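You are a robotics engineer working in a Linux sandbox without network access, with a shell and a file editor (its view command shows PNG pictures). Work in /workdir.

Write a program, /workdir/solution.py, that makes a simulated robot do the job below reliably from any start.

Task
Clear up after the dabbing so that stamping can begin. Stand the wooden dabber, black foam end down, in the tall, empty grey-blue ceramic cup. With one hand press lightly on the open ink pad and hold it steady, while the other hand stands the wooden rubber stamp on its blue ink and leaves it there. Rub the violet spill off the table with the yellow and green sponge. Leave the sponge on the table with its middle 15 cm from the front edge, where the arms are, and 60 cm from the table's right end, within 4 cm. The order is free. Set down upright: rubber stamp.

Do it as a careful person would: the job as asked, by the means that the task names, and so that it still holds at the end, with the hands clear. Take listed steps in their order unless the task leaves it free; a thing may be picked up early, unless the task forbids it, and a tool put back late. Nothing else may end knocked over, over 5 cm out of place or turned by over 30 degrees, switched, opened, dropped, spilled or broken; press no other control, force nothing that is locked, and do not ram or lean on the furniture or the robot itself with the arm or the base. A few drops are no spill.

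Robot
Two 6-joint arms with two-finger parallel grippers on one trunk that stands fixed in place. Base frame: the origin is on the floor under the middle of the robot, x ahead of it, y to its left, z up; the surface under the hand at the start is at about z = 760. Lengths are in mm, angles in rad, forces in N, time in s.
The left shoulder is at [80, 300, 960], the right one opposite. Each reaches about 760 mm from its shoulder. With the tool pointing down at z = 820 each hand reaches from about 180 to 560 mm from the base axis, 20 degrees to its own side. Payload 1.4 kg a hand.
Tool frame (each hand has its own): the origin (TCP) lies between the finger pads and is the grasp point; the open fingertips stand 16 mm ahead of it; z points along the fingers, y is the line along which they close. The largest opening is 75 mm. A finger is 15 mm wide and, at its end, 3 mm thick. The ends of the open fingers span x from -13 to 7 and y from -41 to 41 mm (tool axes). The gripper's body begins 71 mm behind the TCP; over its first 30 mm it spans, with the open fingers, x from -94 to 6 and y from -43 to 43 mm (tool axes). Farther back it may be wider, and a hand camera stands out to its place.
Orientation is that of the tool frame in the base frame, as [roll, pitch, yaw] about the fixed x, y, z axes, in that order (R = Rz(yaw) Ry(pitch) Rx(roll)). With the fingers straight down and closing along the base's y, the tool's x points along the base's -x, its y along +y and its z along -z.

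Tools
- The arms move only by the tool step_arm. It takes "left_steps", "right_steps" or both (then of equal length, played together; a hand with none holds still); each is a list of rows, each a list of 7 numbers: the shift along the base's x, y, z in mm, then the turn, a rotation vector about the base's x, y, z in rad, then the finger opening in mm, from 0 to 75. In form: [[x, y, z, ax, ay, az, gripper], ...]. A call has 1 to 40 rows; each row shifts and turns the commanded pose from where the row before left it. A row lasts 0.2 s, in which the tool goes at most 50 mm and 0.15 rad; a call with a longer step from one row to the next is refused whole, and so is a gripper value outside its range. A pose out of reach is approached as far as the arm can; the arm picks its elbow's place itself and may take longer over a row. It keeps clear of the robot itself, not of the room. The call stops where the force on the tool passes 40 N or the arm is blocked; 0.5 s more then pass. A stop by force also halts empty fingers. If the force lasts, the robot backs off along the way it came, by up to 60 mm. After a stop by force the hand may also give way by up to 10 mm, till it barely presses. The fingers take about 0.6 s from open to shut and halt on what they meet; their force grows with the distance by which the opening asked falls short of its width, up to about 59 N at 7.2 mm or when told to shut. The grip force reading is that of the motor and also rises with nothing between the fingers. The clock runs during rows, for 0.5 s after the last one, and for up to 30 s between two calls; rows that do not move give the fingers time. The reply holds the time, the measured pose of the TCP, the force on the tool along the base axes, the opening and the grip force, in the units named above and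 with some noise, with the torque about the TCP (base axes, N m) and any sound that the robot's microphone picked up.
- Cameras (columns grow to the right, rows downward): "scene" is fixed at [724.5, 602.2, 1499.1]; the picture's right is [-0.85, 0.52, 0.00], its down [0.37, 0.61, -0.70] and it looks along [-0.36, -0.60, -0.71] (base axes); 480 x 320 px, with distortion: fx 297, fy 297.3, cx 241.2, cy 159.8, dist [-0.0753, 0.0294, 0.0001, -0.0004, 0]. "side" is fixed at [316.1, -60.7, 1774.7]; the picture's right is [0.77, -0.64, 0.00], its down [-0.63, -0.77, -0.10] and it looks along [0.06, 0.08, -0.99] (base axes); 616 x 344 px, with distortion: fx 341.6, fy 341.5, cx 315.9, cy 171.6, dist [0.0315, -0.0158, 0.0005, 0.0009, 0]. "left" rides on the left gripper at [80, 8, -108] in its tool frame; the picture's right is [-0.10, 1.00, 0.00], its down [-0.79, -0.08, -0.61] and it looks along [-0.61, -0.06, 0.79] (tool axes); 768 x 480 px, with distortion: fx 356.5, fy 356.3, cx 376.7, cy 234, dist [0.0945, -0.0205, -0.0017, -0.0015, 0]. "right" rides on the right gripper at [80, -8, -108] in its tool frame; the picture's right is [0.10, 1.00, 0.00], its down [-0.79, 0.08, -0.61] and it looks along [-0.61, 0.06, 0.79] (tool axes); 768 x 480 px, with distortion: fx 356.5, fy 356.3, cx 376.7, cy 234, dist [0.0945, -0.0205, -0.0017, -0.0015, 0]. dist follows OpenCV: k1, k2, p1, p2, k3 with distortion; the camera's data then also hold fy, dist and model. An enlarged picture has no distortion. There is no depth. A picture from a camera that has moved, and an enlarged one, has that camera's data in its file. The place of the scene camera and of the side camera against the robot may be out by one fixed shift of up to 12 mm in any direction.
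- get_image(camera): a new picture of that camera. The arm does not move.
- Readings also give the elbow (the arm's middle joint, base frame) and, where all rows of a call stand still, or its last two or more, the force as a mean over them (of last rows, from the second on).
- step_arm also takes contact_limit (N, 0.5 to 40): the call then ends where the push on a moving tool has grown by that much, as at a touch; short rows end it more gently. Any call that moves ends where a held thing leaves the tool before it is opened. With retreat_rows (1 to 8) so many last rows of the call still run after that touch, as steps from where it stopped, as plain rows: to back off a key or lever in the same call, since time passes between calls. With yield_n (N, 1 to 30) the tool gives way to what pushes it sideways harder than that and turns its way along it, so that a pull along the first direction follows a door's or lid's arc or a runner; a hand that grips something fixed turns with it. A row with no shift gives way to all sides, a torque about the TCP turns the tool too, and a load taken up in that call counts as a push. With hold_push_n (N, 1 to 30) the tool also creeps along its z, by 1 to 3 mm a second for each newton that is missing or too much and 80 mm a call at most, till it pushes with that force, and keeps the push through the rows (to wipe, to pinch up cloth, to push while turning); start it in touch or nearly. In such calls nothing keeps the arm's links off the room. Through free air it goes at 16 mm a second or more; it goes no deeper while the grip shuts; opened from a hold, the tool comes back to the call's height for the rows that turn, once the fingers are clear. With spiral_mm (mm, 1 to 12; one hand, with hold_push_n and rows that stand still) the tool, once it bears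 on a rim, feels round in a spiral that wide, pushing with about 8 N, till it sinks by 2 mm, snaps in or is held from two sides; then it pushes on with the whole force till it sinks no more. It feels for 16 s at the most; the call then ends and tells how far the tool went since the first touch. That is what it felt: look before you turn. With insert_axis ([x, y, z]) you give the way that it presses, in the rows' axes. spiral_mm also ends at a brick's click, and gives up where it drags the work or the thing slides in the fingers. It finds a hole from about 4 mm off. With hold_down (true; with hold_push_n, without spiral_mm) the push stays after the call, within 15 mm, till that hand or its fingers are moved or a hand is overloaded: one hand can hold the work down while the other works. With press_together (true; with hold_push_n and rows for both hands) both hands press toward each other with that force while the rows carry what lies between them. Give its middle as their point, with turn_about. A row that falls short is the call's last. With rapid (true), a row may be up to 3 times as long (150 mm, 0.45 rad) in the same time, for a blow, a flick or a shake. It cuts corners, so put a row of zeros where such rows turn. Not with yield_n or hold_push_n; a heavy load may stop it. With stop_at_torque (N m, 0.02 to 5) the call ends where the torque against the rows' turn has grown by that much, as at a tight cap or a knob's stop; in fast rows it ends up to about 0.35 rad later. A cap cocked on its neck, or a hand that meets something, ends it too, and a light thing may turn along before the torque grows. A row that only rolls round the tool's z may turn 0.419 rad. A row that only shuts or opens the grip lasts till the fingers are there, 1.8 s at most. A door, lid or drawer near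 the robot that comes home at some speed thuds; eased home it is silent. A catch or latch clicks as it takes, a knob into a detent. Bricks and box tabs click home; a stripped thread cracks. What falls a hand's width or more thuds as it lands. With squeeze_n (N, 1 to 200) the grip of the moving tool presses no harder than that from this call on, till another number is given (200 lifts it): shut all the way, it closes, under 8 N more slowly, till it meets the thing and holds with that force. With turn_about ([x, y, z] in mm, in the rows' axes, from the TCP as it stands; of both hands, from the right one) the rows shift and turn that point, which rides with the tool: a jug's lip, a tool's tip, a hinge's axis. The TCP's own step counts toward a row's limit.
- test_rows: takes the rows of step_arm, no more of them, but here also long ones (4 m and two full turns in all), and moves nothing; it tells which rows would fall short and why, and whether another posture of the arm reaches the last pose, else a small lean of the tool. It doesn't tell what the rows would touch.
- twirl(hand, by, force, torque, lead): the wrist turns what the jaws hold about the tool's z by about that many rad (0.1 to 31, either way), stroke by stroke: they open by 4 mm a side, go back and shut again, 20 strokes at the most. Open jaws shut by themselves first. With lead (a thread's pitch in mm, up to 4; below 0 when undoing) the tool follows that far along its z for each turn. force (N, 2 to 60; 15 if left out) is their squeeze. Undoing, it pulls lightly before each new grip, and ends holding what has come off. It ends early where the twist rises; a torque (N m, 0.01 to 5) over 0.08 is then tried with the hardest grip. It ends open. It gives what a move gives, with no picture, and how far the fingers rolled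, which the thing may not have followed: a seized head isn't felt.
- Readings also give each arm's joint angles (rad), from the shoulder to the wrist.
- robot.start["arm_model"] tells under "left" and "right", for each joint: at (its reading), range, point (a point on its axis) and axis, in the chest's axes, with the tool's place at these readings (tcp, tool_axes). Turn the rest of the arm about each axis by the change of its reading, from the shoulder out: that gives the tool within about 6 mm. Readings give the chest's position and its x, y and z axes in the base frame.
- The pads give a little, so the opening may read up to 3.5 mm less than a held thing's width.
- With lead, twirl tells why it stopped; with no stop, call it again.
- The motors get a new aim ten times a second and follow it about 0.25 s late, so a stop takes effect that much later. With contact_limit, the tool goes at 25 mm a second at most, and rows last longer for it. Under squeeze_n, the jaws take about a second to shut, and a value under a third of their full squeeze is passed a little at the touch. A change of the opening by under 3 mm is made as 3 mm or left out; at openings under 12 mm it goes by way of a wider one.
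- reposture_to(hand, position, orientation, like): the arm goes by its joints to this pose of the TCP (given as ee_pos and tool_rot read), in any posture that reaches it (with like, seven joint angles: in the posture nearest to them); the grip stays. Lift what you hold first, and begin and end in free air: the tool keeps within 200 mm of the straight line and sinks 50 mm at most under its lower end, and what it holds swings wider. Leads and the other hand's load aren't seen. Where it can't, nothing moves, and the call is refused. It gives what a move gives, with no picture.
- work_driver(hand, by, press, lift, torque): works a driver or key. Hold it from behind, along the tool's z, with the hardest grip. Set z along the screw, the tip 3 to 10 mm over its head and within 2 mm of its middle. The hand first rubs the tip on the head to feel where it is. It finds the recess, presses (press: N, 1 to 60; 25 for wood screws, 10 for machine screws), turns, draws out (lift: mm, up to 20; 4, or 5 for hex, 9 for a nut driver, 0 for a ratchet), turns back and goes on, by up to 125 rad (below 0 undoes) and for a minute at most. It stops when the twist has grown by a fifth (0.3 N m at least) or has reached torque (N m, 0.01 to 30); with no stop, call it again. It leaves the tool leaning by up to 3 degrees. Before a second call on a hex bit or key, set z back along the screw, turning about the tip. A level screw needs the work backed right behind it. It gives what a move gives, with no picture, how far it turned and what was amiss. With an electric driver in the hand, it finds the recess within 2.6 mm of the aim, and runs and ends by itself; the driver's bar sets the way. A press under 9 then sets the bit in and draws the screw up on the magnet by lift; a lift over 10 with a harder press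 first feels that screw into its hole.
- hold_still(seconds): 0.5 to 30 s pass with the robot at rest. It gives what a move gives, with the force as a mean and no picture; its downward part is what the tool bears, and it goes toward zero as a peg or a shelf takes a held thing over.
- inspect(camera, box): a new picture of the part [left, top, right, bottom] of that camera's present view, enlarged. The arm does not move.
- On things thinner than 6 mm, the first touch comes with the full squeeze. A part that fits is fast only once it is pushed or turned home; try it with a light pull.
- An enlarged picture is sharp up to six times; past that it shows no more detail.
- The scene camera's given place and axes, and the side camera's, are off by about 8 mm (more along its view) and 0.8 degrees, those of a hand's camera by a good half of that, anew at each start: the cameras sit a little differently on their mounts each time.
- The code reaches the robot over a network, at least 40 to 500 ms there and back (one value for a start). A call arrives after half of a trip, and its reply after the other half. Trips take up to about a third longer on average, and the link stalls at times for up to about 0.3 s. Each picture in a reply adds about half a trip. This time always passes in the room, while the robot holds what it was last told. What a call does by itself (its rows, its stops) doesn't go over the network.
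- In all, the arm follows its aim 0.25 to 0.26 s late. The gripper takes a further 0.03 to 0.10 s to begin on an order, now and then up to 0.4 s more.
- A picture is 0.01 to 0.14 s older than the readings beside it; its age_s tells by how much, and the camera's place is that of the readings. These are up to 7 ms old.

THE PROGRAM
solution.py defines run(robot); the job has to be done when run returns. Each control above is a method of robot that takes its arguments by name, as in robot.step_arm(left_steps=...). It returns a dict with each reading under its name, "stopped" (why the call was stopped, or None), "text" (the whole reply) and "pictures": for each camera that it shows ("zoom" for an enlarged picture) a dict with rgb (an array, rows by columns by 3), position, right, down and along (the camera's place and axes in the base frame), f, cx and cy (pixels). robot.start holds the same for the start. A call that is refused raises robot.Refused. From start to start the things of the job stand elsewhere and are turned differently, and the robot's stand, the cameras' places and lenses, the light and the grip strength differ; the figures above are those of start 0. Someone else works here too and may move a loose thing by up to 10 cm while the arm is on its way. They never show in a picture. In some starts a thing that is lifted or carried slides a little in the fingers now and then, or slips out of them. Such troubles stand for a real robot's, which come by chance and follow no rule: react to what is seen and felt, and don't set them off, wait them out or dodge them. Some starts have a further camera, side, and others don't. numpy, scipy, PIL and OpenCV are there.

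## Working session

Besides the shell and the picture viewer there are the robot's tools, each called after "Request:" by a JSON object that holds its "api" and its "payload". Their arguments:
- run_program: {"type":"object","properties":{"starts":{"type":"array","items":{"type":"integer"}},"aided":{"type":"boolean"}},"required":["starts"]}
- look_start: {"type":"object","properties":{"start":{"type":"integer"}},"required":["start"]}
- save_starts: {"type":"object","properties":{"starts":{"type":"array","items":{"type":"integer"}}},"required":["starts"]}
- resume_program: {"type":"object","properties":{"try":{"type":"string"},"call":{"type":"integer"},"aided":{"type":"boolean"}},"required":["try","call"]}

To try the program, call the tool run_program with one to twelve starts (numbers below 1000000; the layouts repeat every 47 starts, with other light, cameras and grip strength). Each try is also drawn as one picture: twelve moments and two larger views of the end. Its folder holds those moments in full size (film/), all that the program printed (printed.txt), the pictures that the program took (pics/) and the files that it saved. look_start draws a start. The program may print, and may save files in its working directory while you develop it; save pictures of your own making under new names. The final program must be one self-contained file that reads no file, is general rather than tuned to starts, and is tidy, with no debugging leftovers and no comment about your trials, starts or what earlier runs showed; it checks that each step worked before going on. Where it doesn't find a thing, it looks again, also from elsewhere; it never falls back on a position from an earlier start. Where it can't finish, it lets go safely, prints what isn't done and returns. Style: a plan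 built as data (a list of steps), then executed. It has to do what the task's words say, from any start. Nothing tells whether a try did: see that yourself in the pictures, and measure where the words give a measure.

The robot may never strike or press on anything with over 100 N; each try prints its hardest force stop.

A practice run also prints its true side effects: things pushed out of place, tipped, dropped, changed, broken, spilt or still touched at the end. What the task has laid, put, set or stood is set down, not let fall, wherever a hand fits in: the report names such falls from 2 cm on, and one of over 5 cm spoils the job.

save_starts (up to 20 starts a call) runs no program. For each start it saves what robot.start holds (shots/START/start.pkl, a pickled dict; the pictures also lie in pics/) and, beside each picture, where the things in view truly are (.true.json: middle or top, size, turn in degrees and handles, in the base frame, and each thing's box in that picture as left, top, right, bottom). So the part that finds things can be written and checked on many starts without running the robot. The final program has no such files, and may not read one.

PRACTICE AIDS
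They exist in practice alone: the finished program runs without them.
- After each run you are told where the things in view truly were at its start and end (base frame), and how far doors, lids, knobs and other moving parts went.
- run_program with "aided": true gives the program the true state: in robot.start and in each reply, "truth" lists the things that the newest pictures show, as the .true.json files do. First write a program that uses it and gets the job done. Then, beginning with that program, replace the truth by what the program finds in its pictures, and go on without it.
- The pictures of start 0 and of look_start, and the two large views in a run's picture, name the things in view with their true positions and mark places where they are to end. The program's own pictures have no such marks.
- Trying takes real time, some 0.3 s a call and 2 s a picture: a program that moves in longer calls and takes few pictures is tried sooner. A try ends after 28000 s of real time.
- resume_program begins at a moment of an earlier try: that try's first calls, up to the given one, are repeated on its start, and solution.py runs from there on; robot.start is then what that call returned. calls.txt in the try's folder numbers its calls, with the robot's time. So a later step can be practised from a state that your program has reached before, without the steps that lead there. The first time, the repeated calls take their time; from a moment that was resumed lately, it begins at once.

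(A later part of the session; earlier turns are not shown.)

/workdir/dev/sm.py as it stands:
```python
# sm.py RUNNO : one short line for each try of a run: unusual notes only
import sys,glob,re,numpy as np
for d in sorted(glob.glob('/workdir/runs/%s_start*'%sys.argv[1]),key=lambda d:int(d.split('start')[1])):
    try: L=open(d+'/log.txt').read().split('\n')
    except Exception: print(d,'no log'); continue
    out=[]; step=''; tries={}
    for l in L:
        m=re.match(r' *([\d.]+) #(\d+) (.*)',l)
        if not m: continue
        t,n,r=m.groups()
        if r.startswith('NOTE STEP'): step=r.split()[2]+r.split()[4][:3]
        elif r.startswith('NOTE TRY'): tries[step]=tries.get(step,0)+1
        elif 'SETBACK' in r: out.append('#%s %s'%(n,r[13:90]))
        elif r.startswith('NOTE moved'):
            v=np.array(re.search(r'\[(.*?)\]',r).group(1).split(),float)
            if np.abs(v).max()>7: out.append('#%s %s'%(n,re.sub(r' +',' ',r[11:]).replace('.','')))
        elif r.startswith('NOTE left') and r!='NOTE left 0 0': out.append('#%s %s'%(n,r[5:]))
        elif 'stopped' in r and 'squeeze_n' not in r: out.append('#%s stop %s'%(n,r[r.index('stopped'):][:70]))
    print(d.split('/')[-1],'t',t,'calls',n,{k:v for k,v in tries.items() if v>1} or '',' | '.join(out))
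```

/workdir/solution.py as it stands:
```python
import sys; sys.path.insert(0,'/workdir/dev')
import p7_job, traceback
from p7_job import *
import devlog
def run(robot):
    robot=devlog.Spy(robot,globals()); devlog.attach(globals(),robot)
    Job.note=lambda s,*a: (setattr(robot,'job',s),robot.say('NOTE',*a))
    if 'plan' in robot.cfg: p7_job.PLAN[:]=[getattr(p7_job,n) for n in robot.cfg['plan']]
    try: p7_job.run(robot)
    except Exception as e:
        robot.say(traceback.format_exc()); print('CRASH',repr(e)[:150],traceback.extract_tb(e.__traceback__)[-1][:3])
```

View /workdir/dev/v.png

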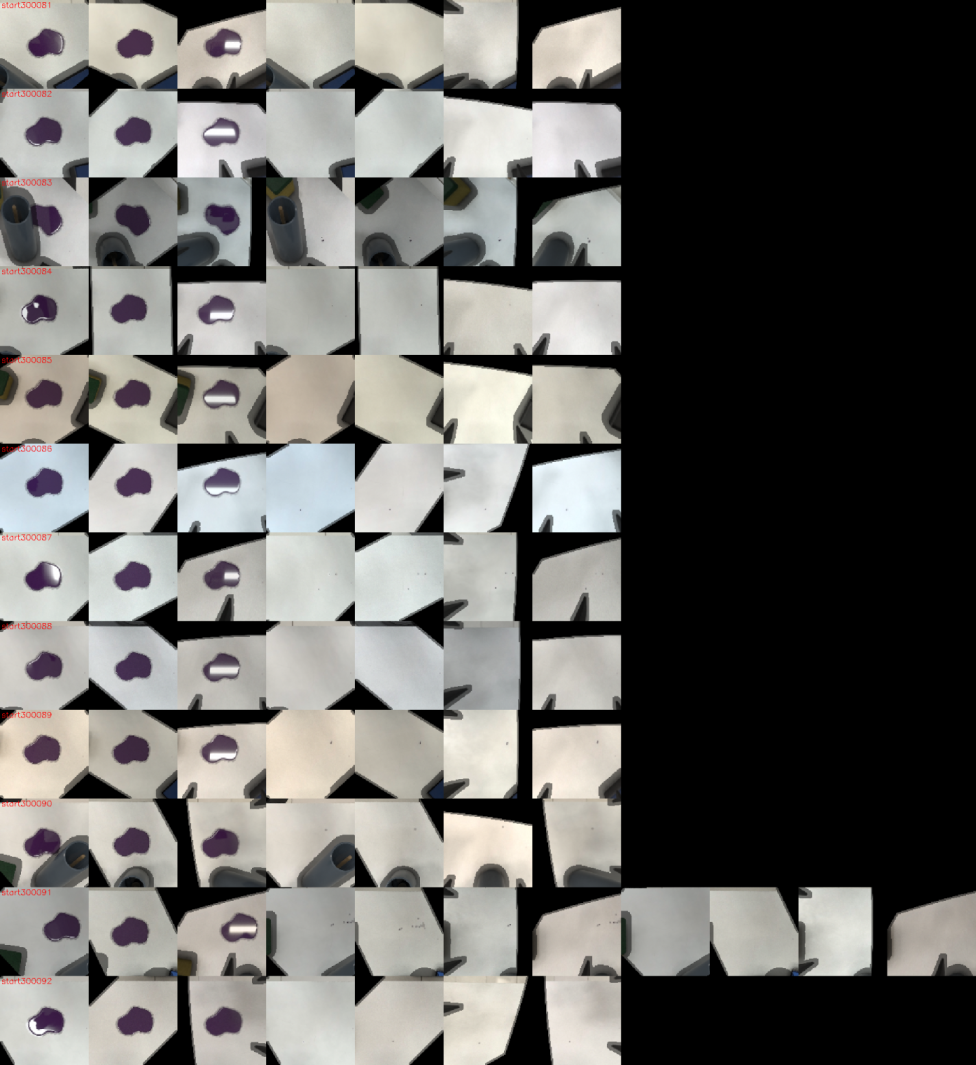

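Request:
{"api": "run_program", "payload": {"starts": [300093,300094,300095,300096,300097,300098,300099,300100,300101,300102,300103,300130], "aided": true}}

```text
start 300093: the program ran to its end; ended at 281 s after 195 calls; force stops 0; side effects: none; picture: runs/051_start300093/film.png
truly, at the start (base frame, mm): varnish dabber middle [506.0, 78.0, 810.0], turned -26.0 degrees; brush pot middle [547.0, -47.0, 807.0], turned -176.0 degrees; rubber stamp middle [421.0, 245.0, 799.0], turned -156.0 degrees; ink pad middle [624.0, 148.0, 768.0], turned 158.0 degrees; ink pad top [638.0, 182.0, 774.0], turned 158.0 degrees; sponge middle [422.0, -149.0, 776.0]; craft table top [738.0, 0.0, 760.0], turned -90.0 degrees; paint rag middle [687.0, -416.0, 761.0], its own corners [[606.0, -349.0, 761.0], [625.0, -496.0, 763.0], [767.0, -481.0, 767.0], [754.0, -336.0, 762.0]], 100% lying open; turntable plate middle [750.0, 330.0, 801.0], turned to -0.0 degrees (shut 0.0, open 360.0); painting turntable middle [750.0, 330.0, 776.0], turned -90.0 degrees; yellow wide brush middle [710.0, 459.0, 765.0], turned 3.0 degrees; paint palette middle [744.0, -197.0, 765.0], turned -89.0 degrees; old silver disc middle [690.0, 580.0, 761.0], turned -78.0 degrees; rinse jar middle [820.0, -365.0, 805.0], turned -90.0 degrees
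truly, at the end (base frame, mm): varnish dabber middle [556.0, -44.0, 816.0], turned -16.0 degrees; brush pot middle [549.0, -46.0, 807.0], turned -178.0 degrees; rubber stamp middle [642.0, 186.0, 813.0], turned 158.0 degrees; ink pad middle [627.0, 150.0, 768.0], turned 158.0 degrees; ink pad top [640.0, 184.0, 774.0], turned 158.0 degrees; sponge middle [499.0, -197.0, 776.0]; craft table top [738.0, 0.0, 760.0], turned -90.0 degrees
truly, parts that move: turntable plate turns from 0 (shut) to 360 (open) degrees: -0 at the start, -0 to -0 on the way, -0 at the end; brown flat brush bristles turns from 0 (shut) to 65 (open) degrees: 0.2 at the start, 0.2 to 0.2 on the way, 0.2 at the end; yellow wide brush bristles turns from 0 (shut) to 65 (open) degrees: 0.3 at the start, 0.3 to 0.3 on the way, 0.3 at the end; red liner brush bristles turns from 0 (shut) to 65 (open) degrees: 0.8 at the start, 0.8 to 0.8 on the way, 0.8 at the end

start 300094: the program ran to its end; ended at 316 s after 198 calls; force stops 0; side effects: none; picture: runs/051_start300094/film.png
truly, at the start (base frame, mm): varnish dabber middle [432.0, 141.0, 810.0], turned 13.0 degrees; brush pot middle [603.0, -134.0, 807.0], turned -138.0 degrees; rubber stamp middle [600.0, 238.0, 799.0], turned 12.0 degrees; ink pad middle [605.0, 29.0, 768.0], turned 59.0 degrees; ink pad top [636.0, 10.0, 774.0], turned 59.0 degrees; sponge middle [542.0, -290.0, 776.0]; craft table top [738.0, -100.0, 760.0], turned -90.0 degrees; yellow wide brush middle [710.0, 359.0, 765.0], turned 3.0 degrees; old silver disc middle [690.0, 480.0, 761.0], turned -78.0 degrees; paint palette middle [744.0, -297.0, 765.0], turned -89.0 degrees; turntable plate middle [750.0, 230.0, 801.0], turned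 to -0.0 degrees (shut 0.0, open 360.0); paint rag middle [687.0, -516.0, 761.0], its own corners [[606.0, -449.0, 761.0], [625.0, -596.0, 763.0], [767.0, -581.0, 767.0], [754.0, -436.0, 762.0]], 100% lying open; painting turntable middle [750.0, 230.0, 776.0], turned -90.0 degrees; yellow wide brush bristles middle [803.0, 364.0, 766.0], turned to 0.3 degrees (shut 0.0, open 65.0); sanding block middle [700.0, 610.0, 775.0], turned -5.0 degrees
truly, at the end (base frame, mm): varnish dabber middle [608.0, -133.0, 816.0], turned 23.0 degrees; brush pot middle [603.0, -134.0, 807.0], turned -138.0 degrees; rubber stamp middle [640.0, 11.0, 813.0], turned 59.0 degrees; ink pad middle [607.0, 30.0, 768.0], turned 58.0 degrees; ink pad top [637.0, 11.0, 774.0], turned 58.0 degrees; sponge middle [495.0, -302.0, 776.0]; craft table top [738.0, -100.0, 760.0], turned -90.0 degrees
truly, parts that move: turntable plate turns from 0 (shut) to 360 (open) degrees: -0 at the start, -0 to -0 on the way, -0 at the end; yellow wide brush bristles turns from 0 (shut) to 65 (open) degrees: 0.3 at the start, 0.3 to 0.3 on the way, 0.3 at the end; brown flat brush bristles turns from 0 (shut) to 65 (open) degrees: 0.2 at the start, 0.2 to 0.2 on the way, 0.2 at the end; blue round brush bristles turns from 0 (shut) to 65 (open) degrees: 0.3 at the start, 0.3 to 0.3 on the way, 0.3 at the end; red liner brush bristles turns from 0 (shut) to 65 (open) degrees: 0.8 at the start, 0.8 to 0.8 on the way, 0.8 at the end

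start 300095: the program ran to its end; ended at 283 s after 195 calls; force stops 0; side effects: none; picture: runs/051_start300095/film.png
truly, at the start (base frame, mm): varnish dabber middle [439.0, 257.0, 810.0], turned -12.0 degrees; brush pot middle [576.0, -99.0, 807.0], turned 2.0 degrees; rubber stamp middle [593.0, 351.0, 799.0], turned 142.0 degrees; ink pad middle [640.0, 63.0, 768.0], turned 167.0 degrees; ink pad top [648.0, 98.0, 774.0], turned 167.0 degrees; sponge middle [442.0, -217.0, 776.0]; craft table top [738.0, -50.0, 760.0], turned -90.0 degrees; paint rag middle [687.0, -466.0, 761.0], its own corners [[606.0, -399.0, 761.0], [625.0, -546.0, 763.0], [767.0, -531.0, 767.0], [754.0, -386.0, 762.0]], 100% lying open; yellow wide brush middle [710.0, 409.0, 765.0], turned 3.0 degrees; turntable plate middle [750.0, 280.0, 801.0], turned to -0.0 degrees (shut 0.0, open 360.0); paint palette middle [744.0, -247.0, 765.0], turned -89.0 degrees; painting turntable middle [750.0, 280.0, 776.0], turned -90.0 degrees; old silver disc middle [690.0, 530.0, 761.0], turned -78.0 degrees; yellow wide brush bristles middle [803.0, 414.0, 766.0], turned to 0.3 degrees (shut 0.0, open 65.0)
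truly, at the end (base frame, mm): varnish dabber middle [583.0, -89.0, 816.0], turned -12.0 degrees; brush pot middle [576.0, -99.0, 807.0], turned 2.0 degrees; rubber stamp middle [646.0, 99.0, 813.0], turned 167.0 degrees; ink pad middle [641.0, 64.0, 768.0], turned 167.0 degrees; ink pad top [649.0, 99.0, 774.0], turned 167.0 degrees; sponge middle [498.0, -261.0, 776.0]; craft table top [738.0, -50.0, 760.0], turned -90.0 degrees
truly, parts that move: turntable plate turns from 0 (shut) to 360 (open) degrees: -0 at the start, -0 to -0 on the way, -0 at the end; yellow wide brush bristles turns from 0 (shut) to 65 (open) degrees: 0.3 at the start, 0.3 to 0.3 on the way, 0.3 at the end; brown flat brush bristles turns from 0 (shut) to 65 (open) degrees: 0.2 at the start, 0.2 to 0.2 on the way, 0.2 at the end; red liner brush bristles turns from 0 (shut) to 65 (open) degrees: 0.8 at the start, 0.8 to 0.8 on the way, 0.8 at the end

start 300096: the program ran to its end; ended at 303 s after 193 calls; force stops 0; side effects: none; picture: runs/051_start300096/film.png
truly, at the start (base frame, mm): varnish dabber middle [387.0, 87.0, 810.0], turned -66.0 degrees; brush pot middle [575.0, -130.0, 807.0], turned 7.0 degrees; rubber stamp middle [408.0, 144.0, 799.0], turned 170.0 degrees; ink pad middle [547.0, 18.0, 768.0], turned -146.0 degrees; ink pad top [527.0, 48.0, 774.0], turned -146.0 degrees; sponge middle [436.0, -254.0, 776.0]; craft table top [688.0, -100.0, 760.0], turned -90.0 degrees; yellow wide brush middle [660.0, 359.0, 765.0], turned 3.0 degrees; paint palette middle [694.0, -297.0, 765.0], turned -89.0 degrees; turntable plate middle [700.0, 230.0, 801.0], turned to -0.0 degrees (shut 0.0, open 360.0); old silver disc middle [640.0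, 480.0, 761.0], turned -78.0 degrees; painting turntable middle [700.0, 230.0, 776.0], turned -90.0 degrees; paint rag middle [637.0, -516.0, 761.0], its own corners [[556.0, -449.0, 761.0], [575.0, -596.0, 763.0], [717.0, -581.0, 767.0], [704.0, -436.0, 762.0]], 100% lying open; yellow wide brush bristles middle [753.0, 364.0, 766.0], turned to 0.3 degrees (shut 0.0, open 65.0); half-painted disc middle [746.0, -119.0, 761.0], turned 12.0 degrees; sanding block middle [650.0, 610.0, 775.0], turned -5.0 degrees
truly, at the end (base frame, mm): varnish dabber middle [575.0, -130.0, 816.0], turned -87.0 degrees; brush pot middle [575.0, -130.0, 807.0], turned 7.0 degrees; rubber stamp middle [525.0, 49.0, 813.0], turned 35.0 degrees; ink pad middle [546.0, 18.0, 768.0], turned -146.0 degrees; ink pad top [525.0, 48.0, 774.0], turned -146.0 degrees; sponge middle [442.0, -308.0, 776.0]; craft table top [688.0, -100.0, 760.0], turned -90.0 degrees; yellow wide brush middle [660.0, 359.0, 765.0], turned 3.0 degrees
truly, parts that move: turntable plate turns from 0 (shut) to 360 (open) degrees: -0 at the start, -0 to -0 on the way, -0 at the end; yellow wide brush bristles turns from 0 (shut) to 65 (open) degrees: 0.3 at the start, 0.3 to 0.3 on the way, 0.3 at the end; brown flat brush bristles turns from 0 (shut) to 65 (open) degrees: 0.2 at the start, 0.2 to 0.2 on the way, 0.2 at the end; red liner brush bristles turns from 0 (shut) to 65 (open) degrees: 0.8 at the start, 0.8 to 0.8 on the way, 0.8 at the end

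start 300097: the program ran to its end; ended at 277 s after 192 calls; force stops 0; side effects: none; picture: runs/051_start300097/film.png
truly, at the start (base frame, mm): varnish dabber middle [497.0, 54.0, 810.0], turned -128.0 degrees; brush pot middle [561.0, -89.0, 807.0], turned 97.0 degrees; rubber stamp middle [470.0, 362.0, 799.0], turned -8.0 degrees; ink pad middle [624.0, 77.0, 768.0], turned -144.0 degrees; ink pad top [603.0, 106.0, 774.0], turned -144.0 degrees; sponge middle [468.0, -255.0, 776.0]; craft table top [738.0, -50.0, 760.0], turned -90.0 degrees; paint rag middle [687.0, -466.0, 761.0], its own corners [[606.0, -399.0, 761.0], [625.0, -546.0, 763.0], [767.0, -531.0, 767.0], [754.0, -386.0, 762.0]], 100% lying open; yellow wide brush middle [710.0, 409.0, 765.0], turned 3.0 degrees; turntable plate middle [750.0, 280.0, 801.0], turned to -0.0 degrees (shut 0.0, open 360.0); paint palette middle [744.0, -247.0, 765.0], turned -89.0 degrees; painting turntable middle [750.0, 280.0, 776.0], turned -90.0 degrees; old silver disc middle [690.0, 530.0, 761.0], turned -78.0 degrees; yellow wide brush bristles middle [803.0, 414.0, 766.0], turned to 0.3 degrees (shut 0.0, open 65.0); rinse jar middle [820.0, -415.0, 805.0], turned -90.0 degrees
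truly, at the end (base frame, mm): varnish dabber middle [571.0, -81.0, 816.0], turned -135.0 degrees; brush pot middle [568.0, -86.0, 807.0], turned 90.0 degrees; rubber stamp middle [601.0, 112.0, 813.0], turned -145.0 degrees; ink pad middle [627.0, 79.0, 768.0], turned -144.0 degrees; ink pad top [605.0, 108.0, 774.0], turned -144.0 degrees; sponge middle [510.0, -255.0, 776.0]; craft table top [738.0, -50.0, 760.0], turned -90.0 degrees
truly, parts that move: turntable plate turns from 0 (shut) to 360 (open) degrees: -0 at the start, -0 to -0 on the way, -0 at the end; yellow wide brush bristles turns from 0 (shut) to 65 (open) degrees: 0.3 at the start, 0.3 to 0.3 on the way, 0.3 at the end; brown flat brush bristles turns from 0 (shut) to 65 (open) degrees: 0.2 at the start, 0.2 to 0.2 on the way, 0.2 at the end

start 300098: the program ran to its end; ended at 278 s after 199 calls; force stops 0; side effects: none; picture: runs/051_start300098/film.png
truly, at the start (base frame, mm): varnish dabber middle [424.0, 88.0, 810.0], turned -129.0 degrees; brush pot middle [658.0, -114.0, 807.0], turned -88.0 degrees; rubber stamp middle [494.0, 189.0, 799.0], turned 84.0 degrees; ink pad middle [652.0, 199.0, 768.0], turned -83.0 degrees; ink pad top [616.0, 195.0, 774.0], turned -83.0 degrees; sponge middle [439.0, -337.0, 776.0]; craft table top [788.0, -100.0, 760.0], turned -90.0 degrees; yellow wide brush middle [760.0, 359.0, 765.0], turned 3.0 degrees; old silver disc middle [740.0, 480.0, 761.0], turned -78.0 degrees; paint palette middle [794.0, -297.0, 765.0], turned -89.0 degrees; turntable plate middle [800.0, 230.0, 801.0], turned to -0.0 degrees (shut 0.0, open 360.0); paint rag middle [737.0, -516.0, 761.0], its own corners [[656.0, -449.0,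 761.0], [675.0, -596.0, 763.0], [817.0, -581.0, 767.0], [804.0, -436.0, 762.0]], 100% lying open; painting turntable middle [800.0, 230.0, 776.0], turned -90.0 degrees
truly, at the end (base frame, mm): varnish dabber middle [668.0, -111.0, 816.0], turned 153.0 degrees; brush pot middle [657.0, -115.0, 807.0], turned -87.0 degrees; rubber stamp middle [618.0, 195.0, 813.0], turned 97.0 degrees; ink pad middle [652.0, 198.0, 768.0], turned -83.0 degrees; ink pad top [616.0, 194.0, 774.0], turned -83.0 degrees; sponge middle [542.0, -305.0, 776.0]; craft table top [788.0, -100.0, 760.0], turned -90.0 degrees
truly, parts that move: turntable plate turns from 0 (shut) to 360 (open) degrees: -0 at the start, -0 to -0 on the way, -0 at the end; brown flat brush bristles turns from 0 (shut) to 65 (open) degrees: 0.2 at the start, 0.2 to 0.2 on the way, 0.2 at the end; yellow wide brush bristles turns from 0 (shut) to 65 (open) degrees: 0.3 at the start, 0.3 to 0.3 on the way, 0.3 at the end

start 300099: the program ran to its end; ended at 314 s after 196 calls; force stops 0; side effects: none; picture: runs/051_start300099/film.png
truly, at the start (base frame, mm): varnish dabber middle [448.0, -5.0, 810.0], turned -51.0 degrees; brush pot middle [605.0, -88.0, 807.0], turned -129.0 degrees; rubber stamp middle [487.0, 327.0, 799.0], turned 169.0 degrees; ink pad middle [577.0, 186.0, 768.0], turned 92.0 degrees; ink pad top [613.0, 187.0, 774.0], turned 92.0 degrees; sponge middle [512.0, -209.0, 776.0]; craft table top [738.0, -100.0, 760.0], turned -90.0 degrees; yellow wide brush middle [710.0, 359.0, 765.0], turned 3.0 degrees; paint palette middle [744.0, -297.0, 765.0], turned -89.0 degrees; old silver disc middle [690.0, 480.0, 761.0], turned -78.0 degrees;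 turntable plate middle [750.0, 230.0, 801.0], turned to -0.0 degrees (shut 0.0, open 360.0); paint rag middle [687.0, -516.0, 761.0], its own corners [[606.0, -449.0, 761.0], [625.0, -596.0, 763.0], [767.0, -581.0, 767.0], [754.0, -436.0, 762.0]], 100% lying open; painting turntable middle [750.0, 230.0, 776.0], turned -90.0 degrees; yellow wide brush bristles middle [803.0, 364.0, 766.0], turned to 0.3 degrees (shut 0.0, open 65.0)
truly, at the end (base frame, mm): varnish dabber middle [607.0, -87.0, 816.0], turned -47.0 degrees; brush pot middle [605.0, -88.0, 807.0], turned -130.0 degrees; rubber stamp middle [612.0, 192.0, 813.0], turned 91.0 degrees; ink pad middle [581.0, 190.0, 768.0], turned 91.0 degrees; ink pad top [617.0, 190.0, 774.0], turned 91.0 degrees; sponge middle [494.0, -308.0, 776.0]; craft table top [738.0, -100.0, 760.0], turned -90.0 degrees
truly, parts that move: turntable plate turns from 0 (shut) to 360 (open) degrees: -0 at the start, -0 to -0 on the way, -0 at the end; yellow wide brush bristles turns from 0 (shut) to 65 (open) degrees: 0.3 at the start, 0.3 to 0.3 on the way, 0.3 at the end; brown flat brush bristles turns from 0 (shut) to 65 (open) degrees: 0.2 at the start, 0.2 to 0.2 on the way, 0.2 at the end

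start 300100: the program ran to its end; ended at 303 s after 208 calls; force stops 0; side effects: none; picture: runs/051_start300100/film.png
truly, at the start (base frame, mm): varnish dabber middle [429.0, 142.0, 810.0], turned 17.0 degrees; brush pot middle [566.0, -17.0, 807.0], turned -171.0 degrees; rubber stamp middle [545.0, 365.0, 799.0], turned -37.0 degrees; ink pad middle [630.0, 130.0, 768.0], turned -31.0 degrees; ink pad top [611.0, 99.0, 774.0], turned -31.0 degrees; sponge middle [513.0, -170.0, 776.0]; craft table top [738.0, 0.0, 760.0], turned -90.0 degrees; paint rag middle [687.0, -416.0, 761.0], its own corners [[606.0, -349.0, 761.0], [625.0, -496.0, 763.0], [767.0, -481.0, 767.0], [754.0, -336.0, 762.0]], 100% lying open; turntable plate middle [750.0, 330.0, 801.0], turned to -0.0 degrees (shut 0.0, open 360.0); yellow wide brush middle [710.0, 459.0, 765.0], turned 3.0 degrees; painting turntable middle [750.0, 330.0, 776.0], turned -90.0 degrees; paint palette middle [744.0, -197.0, 765.0], turned -89.0 degrees; old silver disc middle [690.0, 580.0, 761.0], turned -78.0 degrees; rinse jar middle [820.0, -365.0, 805.0], turned -90.0 degrees
truly, at the end (base frame, mm): varnish dabber middle [574.0, -9.0, 816.0], turned 19.0 degrees; brush pot middle [567.0, -16.0, 807.0], turned -170.0 degrees; rubber stamp middle [607.0, 100.0, 813.0], turned -31.0 degrees; ink pad middle [627.0, 129.0, 768.0], turned -31.0 degrees; ink pad top [609.0, 98.0, 774.0], turned -31.0 degrees; sponge middle [502.0, -201.0, 776.0]; craft table top [738.0, 0.0, 760.0], turned -90.0 degrees
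truly, parts that move: turntable plate turns from 0 (shut) to 360 (open) degrees: -0 at the start, -0 to -0 on the way, -0 at the end; brown flat brush bristles turns from 0 (shut) to 65 (open) degrees: 0.2 at the start, 0.2 to 0.2 on the way, 0.2 at the end; blue round brush bristles turns from 0 (shut) to 65 (open) degrees: 0.3 at the start, 0.3 to 0.3 on the way, 0.3 at the end; yellow wide brush bristles turns from 0 (shut) to 65 (open) degrees: 0.3 at the start, 0.3 to 0.3 on the way, 0.3 at the end; red liner brush bristles turns from 0 (shut) to 65 (open) degrees: 0.8 at the start, 0.8 to 0.8 on the way, 0.8 at the end

start 300101: the program ran to its end; ended at 323 s after 210 calls; force stops 0; side effects: none; picture: runs/051_start300101/film.png
truly, at the start (base frame, mm): varnish dabber middle [383.0, 154.0, 810.0], turned 107.0 degrees; brush pot middle [614.0, -72.0, 807.0], turned 68.0 degrees; rubber stamp middle [536.0, 298.0, 799.0], turned 74.0 degrees; ink pad middle [607.0, 79.0, 768.0], turned 127.0 degrees; ink pad top [636.0, 101.0, 774.0], turned 127.0 degrees; sponge middle [436.0, -279.0, 776.0]; craft table top [738.0, -50.0, 760.0], turned -90.0 degrees; yellow wide brush middle [710.0, 409.0, 765.0], turned 3.0 degrees; paint rag middle [687.0, -466.0, 761.0], its own corners [[606.0, -399.0, 761.0], [625.0, -546.0, 763.0], [767.0, -531.0, 767.0], [754.0, -386.0, 762.0]], 100% lying open; turntable plate middle [750.0, 280.0, 801.0], turned to -0.0 degrees (shut 0.0, open 360.0); paint palette middle [744.0, -247.0, 765.0], turned -89.0 degrees; painting turntable middle [750.0, 280.0, 776.0], turned -90.0 degrees; old silver disc middle [690.0, 530.0, 761.0], turned -78.0 degrees; yellow wide brush bristles middle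 [803.0, 414.0, 766.0], turned to 0.3 degrees (shut 0.0, open 65.0); rinse jar middle [820.0, -415.0, 805.0], turned -90.0 degrees
truly, at the end (base frame, mm): varnish dabber middle [630.0, -61.0, 816.0], turned 44.0 degrees; brush pot middle [616.0, -71.0, 807.0], turned 66.0 degrees; rubber stamp middle [640.0, 103.0, 813.0], turned -53.0 degrees; ink pad middle [610.0, 81.0, 768.0], turned 128.0 degrees; ink pad top [638.0, 103.0, 774.0], turned 128.0 degrees; sponge middle [493.0, -247.0, 776.0]; craft table top [738.0, -50.0, 760.0], turned -90.0 degrees
truly, parts that move: turntable plate turns from 0 (shut) to 360 (open) degrees: -0 at the start, -0 to -0 on the way, -0 at the end; yellow wide brush bristles turns from 0 (shut) to 65 (open) degrees: 0.3 at the start, 0.3 to 0.3 on the way, 0.3 at the end; brown flat brush bristles turns from 0 (shut) to 65 (open) degrees: 0.2 at the start, 0.2 to 0.2 on the way, 0.2 at the end; red liner brush bristles turns from 0 (shut) to 65 (open) degrees: 0.8 at the start, 0.8 to 0.8 on the way, 0.8 at the end

start 300102: the program ran to its end; ended at 297 s after 198 calls; force stops 0; side effects: none; picture: runs/051_start300102/film.png
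truly, at the start (base frame, mm): varnish dabber middle [431.0, 207.0, 810.0], turned 42.0 degrees; brush pot middle [606.0, -90.0, 807.0], turned -69.0 degrees; rubber stamp middle [695.0, 203.0, 799.0], turned -121.0 degrees; ink pad middle [652.0, 41.0, 768.0], turned 87.0 degrees; ink pad top [688.0, 39.0, 774.0], turned 87.0 degrees; sponge middle [502.0, -310.0, 776.0]; craft table top [788.0, -50.0, 760.0], turned -90.0 degrees; paint rag middle [737.0, -466.0, 761.0], its own corners [[656.0, -399.0, 761.0], [675.0, -546.0, 763.0], [817.0, -531.0, 767.0], [804.0, -386.0, 762.0]], 100% lying open; yellow wide brush middle [760.0, 409.0, 765.0], turned 3.0 degrees; turntable plate middle [800.0, 280.0, 801.0], turned to -0.0 degrees (shut 0.0, open 360.0); paint palette middle [794.0, -247.0, 765.0], turned -89.0 degrees; painting turntable middle [800.0, 280.0, 776.0], turned -90.0 degrees; old silver disc middle [740.0, 530.0, 761.0], turned -78.0 degrees
truly, at the end (base frame, mm): varnish dabber middle [617.0, -87.0, 816.0], turned 41.0 degrees; brush pot middle [610.0, -88.0, 807.0], turned -73.0 degrees; rubber stamp middle [694.0, 37.0, 813.0], turned -94.0 degrees; ink pad middle [653.0, 42.0, 768.0], turned 87.0 degrees; ink pad top [689.0, 40.0, 774.0], turned 87.0 degrees; sponge middle [546.0, -256.0, 776.0]; craft table top [788.0, -50.0, 760.0], turned -90.0 degrees
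truly, parts that move: turntable plate turns from 0 (shut) to 360 (open) degrees: -0 at the start, -0 to -0 on the way, -0 at the end; brown flat brush bristles turns from 0 (shut) to 65 (open) degrees: 0.2 at the start, 0.2 to 0.2 on the way, 0.2 at the end; yellow wide brush bristles turns from 0 (shut) to 65 (open) degrees: 0.3 at the start, 0.3 to 0.3 on the way, 0.3 at the end; red liner brush bristles turns from 0 (shut) to 65 (open) degrees: 0.8 at the start, 0.8 to 0.8 on the way, 0.8 at the end

start 300103: the program ran to its end; ended at 340 s after 198 calls; force stops 0; side effects: none; picture: runs/051_start300103/film.png
truly, at the start (base frame, mm): varnish dabber middle [464.0, 39.0, 810.0], turned -24.0 degrees; brush pot middle [549.0, -148.0, 807.0], turned -171.0 degrees; rubber stamp middle [617.0, 253.0, 799.0], turned 6.0 degrees; ink pad middle [631.0, 30.0, 768.0], turned 86.0 degrees; ink pad top [667.0, 28.0, 774.0], turned 86.0 degrees; sponge middle [518.0, -324.0, 776.0]; craft table top [738.0, -100.0, 760.0], turned -90.0 degrees; yellow wide brush middle [710.0, 359.0, 765.0], turned 3.0 degrees; paint palette middle [744.0, -297.0, 765.0], turned -89.0 degrees; old silver disc middle [690.0, 480.0, 761.0], turned -78.0 degrees; turntable plate middle [750.0, 230.0, 801.0], turned to -0.0 degrees (shut 0.0, open 360.0); paint rag middle [687.0, -516.0, 761.0], its own corners [[606.0, -449.0, 761.0], [625.0, -596.0, 763.0], [767.0, -581.0, 767.0], [754.0, -436.0, 762.0]], 100% lying open; painting turntable middle [750.0, 230.0, 776.0], turned -90.0 degrees; yellow wide brush bristles middle [803.0, 364.0, 766.0], turned to 0.3 degrees (shut 0.0, open 65.0); sanding block middle [700.0, 610.0, 775.0], turned -5.0 degrees
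truly, at the end (base frame, mm): varnish dabber middle [557.0, -144.0, 816.0], turned -25.0 degrees; brush pot middle [552.0, -147.0, 807.0], turned -174.0 degrees; rubber stamp middle [671.0, 31.0, 813.0], turned -94.0 degrees; ink pad middle [633.0, 31.0, 768.0], turned 86.0 degrees; ink pad top [669.0, 28.0, 774.0], turned 86.0 degrees; sponge middle [500.0, -308.0, 776.0]; craft table top [738.0, -100.0, 760.0], turned -90.0 degrees
truly, parts that move: turntable plate turns from 0 (shut) to 360 (open) degrees: -0 at the start, -0 to -0 on the way, -0 at the end; yellow wide brush bristles turns from 0 (shut) to 65 (open) degrees: 0.3 at the start, 0.3 to 0.3 on the way, 0.3 at the end; brown flat brush bristles turns from 0 (shut) to 65 (open) degrees: 0.2 at the start, 0.2 to 0.2 on the way, 0.2 at the end; blue round brush bristles turns from 0 (shut) to 65 (open) degrees: 0.3 at the start, 0.3 to 0.3 on the way, 0.3 at the end; red liner brush bristles turns from 0 (shut) to 65 (open) degrees: 0.8 at the start, 0.8 to 0.8 on the way, 0.8 at the end

start 300130: the program ran to its end; ended at 294 s after 183 calls; force stops 0; side effects: none; picture: runs/051_start300130/film.png
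truly, at the start (base frame, mm): varnish dabber middle [542.0, 240.0, 810.0], turned 114.0 degrees; brush pot middle [438.0, -58.0, 807.0], turned -137.0 degrees; rubber stamp middle [677.0, 195.0, 799.0], turned -95.0 degrees; ink pad middle [560.0, 30.0, 768.0], turned 152.0 degrees; ink pad top [577.0, 62.0, 774.0], turned 152.0 degrees; sponge middle [303.0, -161.0, 776.0]; craft table top [557.0, -204.0, 760.0], turned -135.0 degrees; paint palette middle [422.0, -347.0, 765.0], turned -134.0 degrees; half-painted disc middle [585.0, -258.0, 761.0], turned -33.0 degrees; brown flat brush middle [600.0, -305.0, 765.0], turned 76.0 degrees; rinse jar middle [357.0, -520.0, 805.0], turned -135.0 degrees; paint rag middle [227.0, -461.0, 761.0], its own corners [[217.0, -357.0, 761.0], [127.0, -475.0, 763.0], [237.0, -565.0, 767.0], [331.0, -453.0, 762.0]], 100% lying open; brown flat brush bristles middle [621.0, -222.0, 766.0], turned to 0.2 degrees (shut 0.0, open 65.0); blue round brush bristles middle [569.0, -504.0, 764.0], turned to 0.3 degrees (shut 0.0, open 65.0); blue round brush middle [627.0, -441.0, 764.0], turned -132.0 degrees; blue paint pot lid middle [672.0, -517.0, 827.0], turned -145.0 degrees
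truly, at the end (base frame, mm): varnish dabber middle [439.0, -58.0, 816.0], turned 71.0 degrees; brush pot middle [438.0, -58.0, 807.0], turned -137.0 degrees; rubber stamp middle [580.0, 55.0, 813.0], turned -28.0 degrees; ink pad middle [560.0, 30.0, 768.0], turned 152.0 degrees; ink pad top [577.0, 62.0, 774.0], turned 152.0 degrees; sponge middle [244.0, -161.0, 776.0]; craft table top [557.0, -204.0, 760.0], turned -135.0 degrees; paint rag middle [227.0, -461.0, 761.0], its own corners [[217.0, -357.0, 761.0], [127.0, -475.0, 763.0], [237.0, -565.0, 767.0], [331.0, -453.0, 762.0]], 100% lying open; paint palette middle [422.0, -347.0, 765.0], turned -134.0 degrees; rinse jar middle [357.0, -520.0, 805.0], turned -135.0 degrees; half-painted disc middle [585.0, -258.0, 761.0], turned -33.0 degrees; brown flat brush middle [600.0, -305.0, 765.0], turned 76.0 degrees; water jug middle [42.0, -651.0, 832.0], turned -75.0 degrees; blue round brush bristles middle [569.0, -504.0, 764.0], turned to 0.3 degrees (shut 0.0, open 65.0); brown flat brush bristles middle [621.0, -222.0, 766.0], turned to 0.2 degrees (shut 0.0, open 65.0); blue round brush middle [627.0, -441.0, 764.0], turned -132.0 degrees
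truly, parts that move: brown flat brush bristles turns from 0 (shut) to 65 (open) degrees: 0.2 at the start, 0.2 to 0.2 on the way, 0.2 at the end; blue round brush bristles turns from 0 (shut) to 65 (open) degrees: 0.3 at the start, 0.3 to 0.3 on the way, 0.3 at the end; turntable plate turns from 0 (shut) to 360 (open) degrees: -0 at the start, -0 to -0 on the way, -0 at the end; yellow wide brush bristles turns from 0 (shut) to 65 (open) degrees: 0.3 at the start, 0.3 to 0.3 on the way, 0.3 at the end
```

```bash
cd /workdir/dev; python3 sm.py 051 | cut -c1-150; for d in ../runs/051_* ../runs/048_*; do echo $(basename $d) $(grep -h "NOTE front" $d/log.txt | head -1 | cut -c23-75 | awk '{printf "%d %s %s %s %.1f", $1,$2,$3,$4,$NF}') $(grep -h "NOTE sponge" $d/log.txt | tail -1 | sed 's/.*NOTE sponge//' | cut -c1-45) $(grep -h "sight right sponge OK" $d/log.txt | tail -1 | sed 's/.*err//'| cut -c1-20); done
```

```text
051_start300093 t 281.4 calls 195  
051_start300094 t 315.6 calls 198  
051_start300095 t 282.8 calls 195  
051_start300096 t 302.7 calls 193  #150 left 0 1
051_start300097 t 276.8 calls 192  #69 sponge [8 5 2] to [ 476 -250 778] tilt None
051_start300098 t 277.6 calls 199  #150 left 0 2
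051_start300099 t 314.2 calls 196  
051_start300100 t 303.1 calls 208  
051_start300101 t 323.4 calls 210  
051_start300102 t 296.5 calls 198  
051_start300103 t 340.1 calls 198  
051_start300130 t 294.4 calls 183  
051_start300093 1060 [346. 0. 760.] 0.2 [ 5.9 1.3 16. ] [ 496.7 -197.7 760. ] 5.46 [3.6 0.6 0. ] tilt
051_start300094 1269 [333. -0. 760.] 0.2 [ 5.4 0.3 16. ] [ 484.1 -301.2 760. ] 6.56 [-5.6 1.1 0. ] ti
051_start300095 1385 [338. -0. 760.] 0.4 [ 4.1 3.2 16. ] [ 489.9 -267.7 760. ] 6.21 [-4. -3.5 0. ] ti
051_start300096 1560 [285. 0. 760.] 0.2 [ 4.6 -0.4 16. ] [ 436.1 -307.8 760. ] 6.75 [-1.3 -0.2 0. ] ti
051_start300097 1535 [337. -0. 760.] 0.2 [10.9 3.1 16. ] [ 487.9 -264.2 760. ] 5.75 [-11.1 -6. 0. ]
051_start300098 1229 [387. 0.1 760. -0.6 [ 1.2 -0.3 16. ] [ 533.9 -300.7 760. ] 7.67 [-6.9 3.9 0. ] ti
051_start300099 1324 [335. -2.9 760. 0.4 [ 3.5 1.9 16. ] [ 487.2 -311.9 760. ] 6.82 [-3.3 -2.1 0. ] ti
051_start300100 1453 [339. -0. 760.] 0.4 [ 8.5 6.5 16. ] [ 490.4 -205.2 760. ] 5.77 [-3.1 2.3 0. ] ti
051_start300101 1663 [336. -0. 760.] 3.6 [ 1.1 2.9 16. ] [ 486. -252. 760.] 5.02341 [-5.9 -2.1 0. ] ti
051_start300102 1442 [394. 0. 760.] 0.2 [ 5. -0.8 16. ] [ 544.9 -253.5 760. ] 6.30 [3.9 1.8 0. ] tilt
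051_start300103 1708 [343. 0. 760.] 3.6 [ 5. 1.8 16. ] [ 493. -307.6 760. ] 7.16 [-2. 2.2 0. ] ti
051_start300130 998 [346.6 153.4 760. -44.8 [ 2.8 2.2 16. ] [ 243.9 -162.8 760. ] 5.54 [2.7 0.3 0. ] tilt
048_start300081 1570 [340. 0. 760.] -0.4 [ 0.7 1.2 16. ] [ 487.8 -309. 760. ] 6.59 [-4.5 0.2 0. ] ti
048_start300082 1167 [333. -0. 760.] 3.6 [ 4.6 1. 16. ] [ 483. -256.9 760. ] 5.72 [-4.4 -2. 0. ] ti
048_start300083 777 [347.9 152. 760. -44.8 [-1.9 -3.3 0. ] ti
048_start300084 1072 [338. -0. 760.] 0.6 [ 0.8 -0.1 16. ] [ 490.6 -248.8 760. ] 5.95 [-0.6 1.1 0. ] ti
048_start300085 1331 [335. 0. 760.] -0.2 [ 3.6 1. 16. ] [ 484.1 -252.5 760. ] 5.28 [-7.3 1.6 0. ] ti
048_start300086 1767 [381. -0. 760.] 0.2 [ 1.9 3.5 16. ] [ 532.1 -308.6 760. ] 6.29 [-9.1 -1.1 0. ] ti
048_start300087 1055 [341. -0. 760.] 0.4 [ 5.6 -2.6 16. ] [ 493.1 -306.9 760. ] 5.65 [ 3.7 -0.4 0. ] ti
048_start300088 1436 [290. 0. 760.] -0.2 [ 4.3 0.3 16. ] [ 439.1 -250.9 760. ] 5.58 [1.5 2.5 0. ] tilt
048_start300089 1762 [287. 0. 760.] -0.2 [ 3.3 0.4 16. ] [ 436.1 -262.3 760. ] 5.79 [-4.6 -3.9 0. ] ti
048_start300090 1269 [342. -0. 760.] -0.2 [ 0.7 -1.1 16. ] [ 491.1 -251.5 760. ] 6.40 [-3.2 0.4 0. ] ti
048_start300091 641 [337. 0. 760.] 0.2 [ 2.3 3.3 16. ] [ 487.9 -254.7 760. ] 6.47 [3.2 4.6 0. ] tilt
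048_start300092 1553 [389. -0. 760.] -0.2 [ 7.8 2.6 16. ] [ 538.1 -249.8 760. ] 5.39 [ 1.9 -0.3 0. ] ti
```

```bash
cd /workdir/dev; python3 build.py && cp ../solution.py bak/sol_052.py; python3 -m py_compile ../solution.py; grep -nE "open\(|imwrite|imread|truth|note\(|last_|/workdir|print\(" ../solution.py; sed -n 1,25p ../solution.py; python3 -c "
import random; random.seed(11); s=[random.randrange(400000,999999) for _ in range(12)]; print(s,[x%47 for x in s])"
```

```text
2095 lines; longer than 120: []
2070:        print(f"{title}: {trouble}")
2094:            print("not done:", title)
"""Clears up after the dabbing: dabber into the cup, spill rubbed off, stamp onto the held pad, sponge to its place.

The job is the list PLAN at the end of this file: each step has its actions, a check and a number of tries.
The things are found by fitting their known shapes to the pictures. A Kalman filter weighs all sightings and
also learns how far the cameras and the soft arms are off. Lengths are in mm, in the robot's base frame.
"""

from collections import namedtuple
from contextlib import suppress
from copy import deepcopy
from functools import lru_cache
from itertools import chain

import cv2
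import numpy as np
from scipy.spatial.distance import cdist
from scipy.spatial.transform import Rotation, Slerp

TABLE_Z = 760.0
UP = np.array([0.0, 0.0, 1.0])
FLAT = 1 - UP
rad = np.radians
norm = np.linalg.norm


[874354, 986963, 888269, 873780, 932510, 599126, 593630, 936775, 898873, 595217, 498695, 868286] [13, 10, 16, 3, 30, 17, 20, 18, 45, 9, 25, 8]
```

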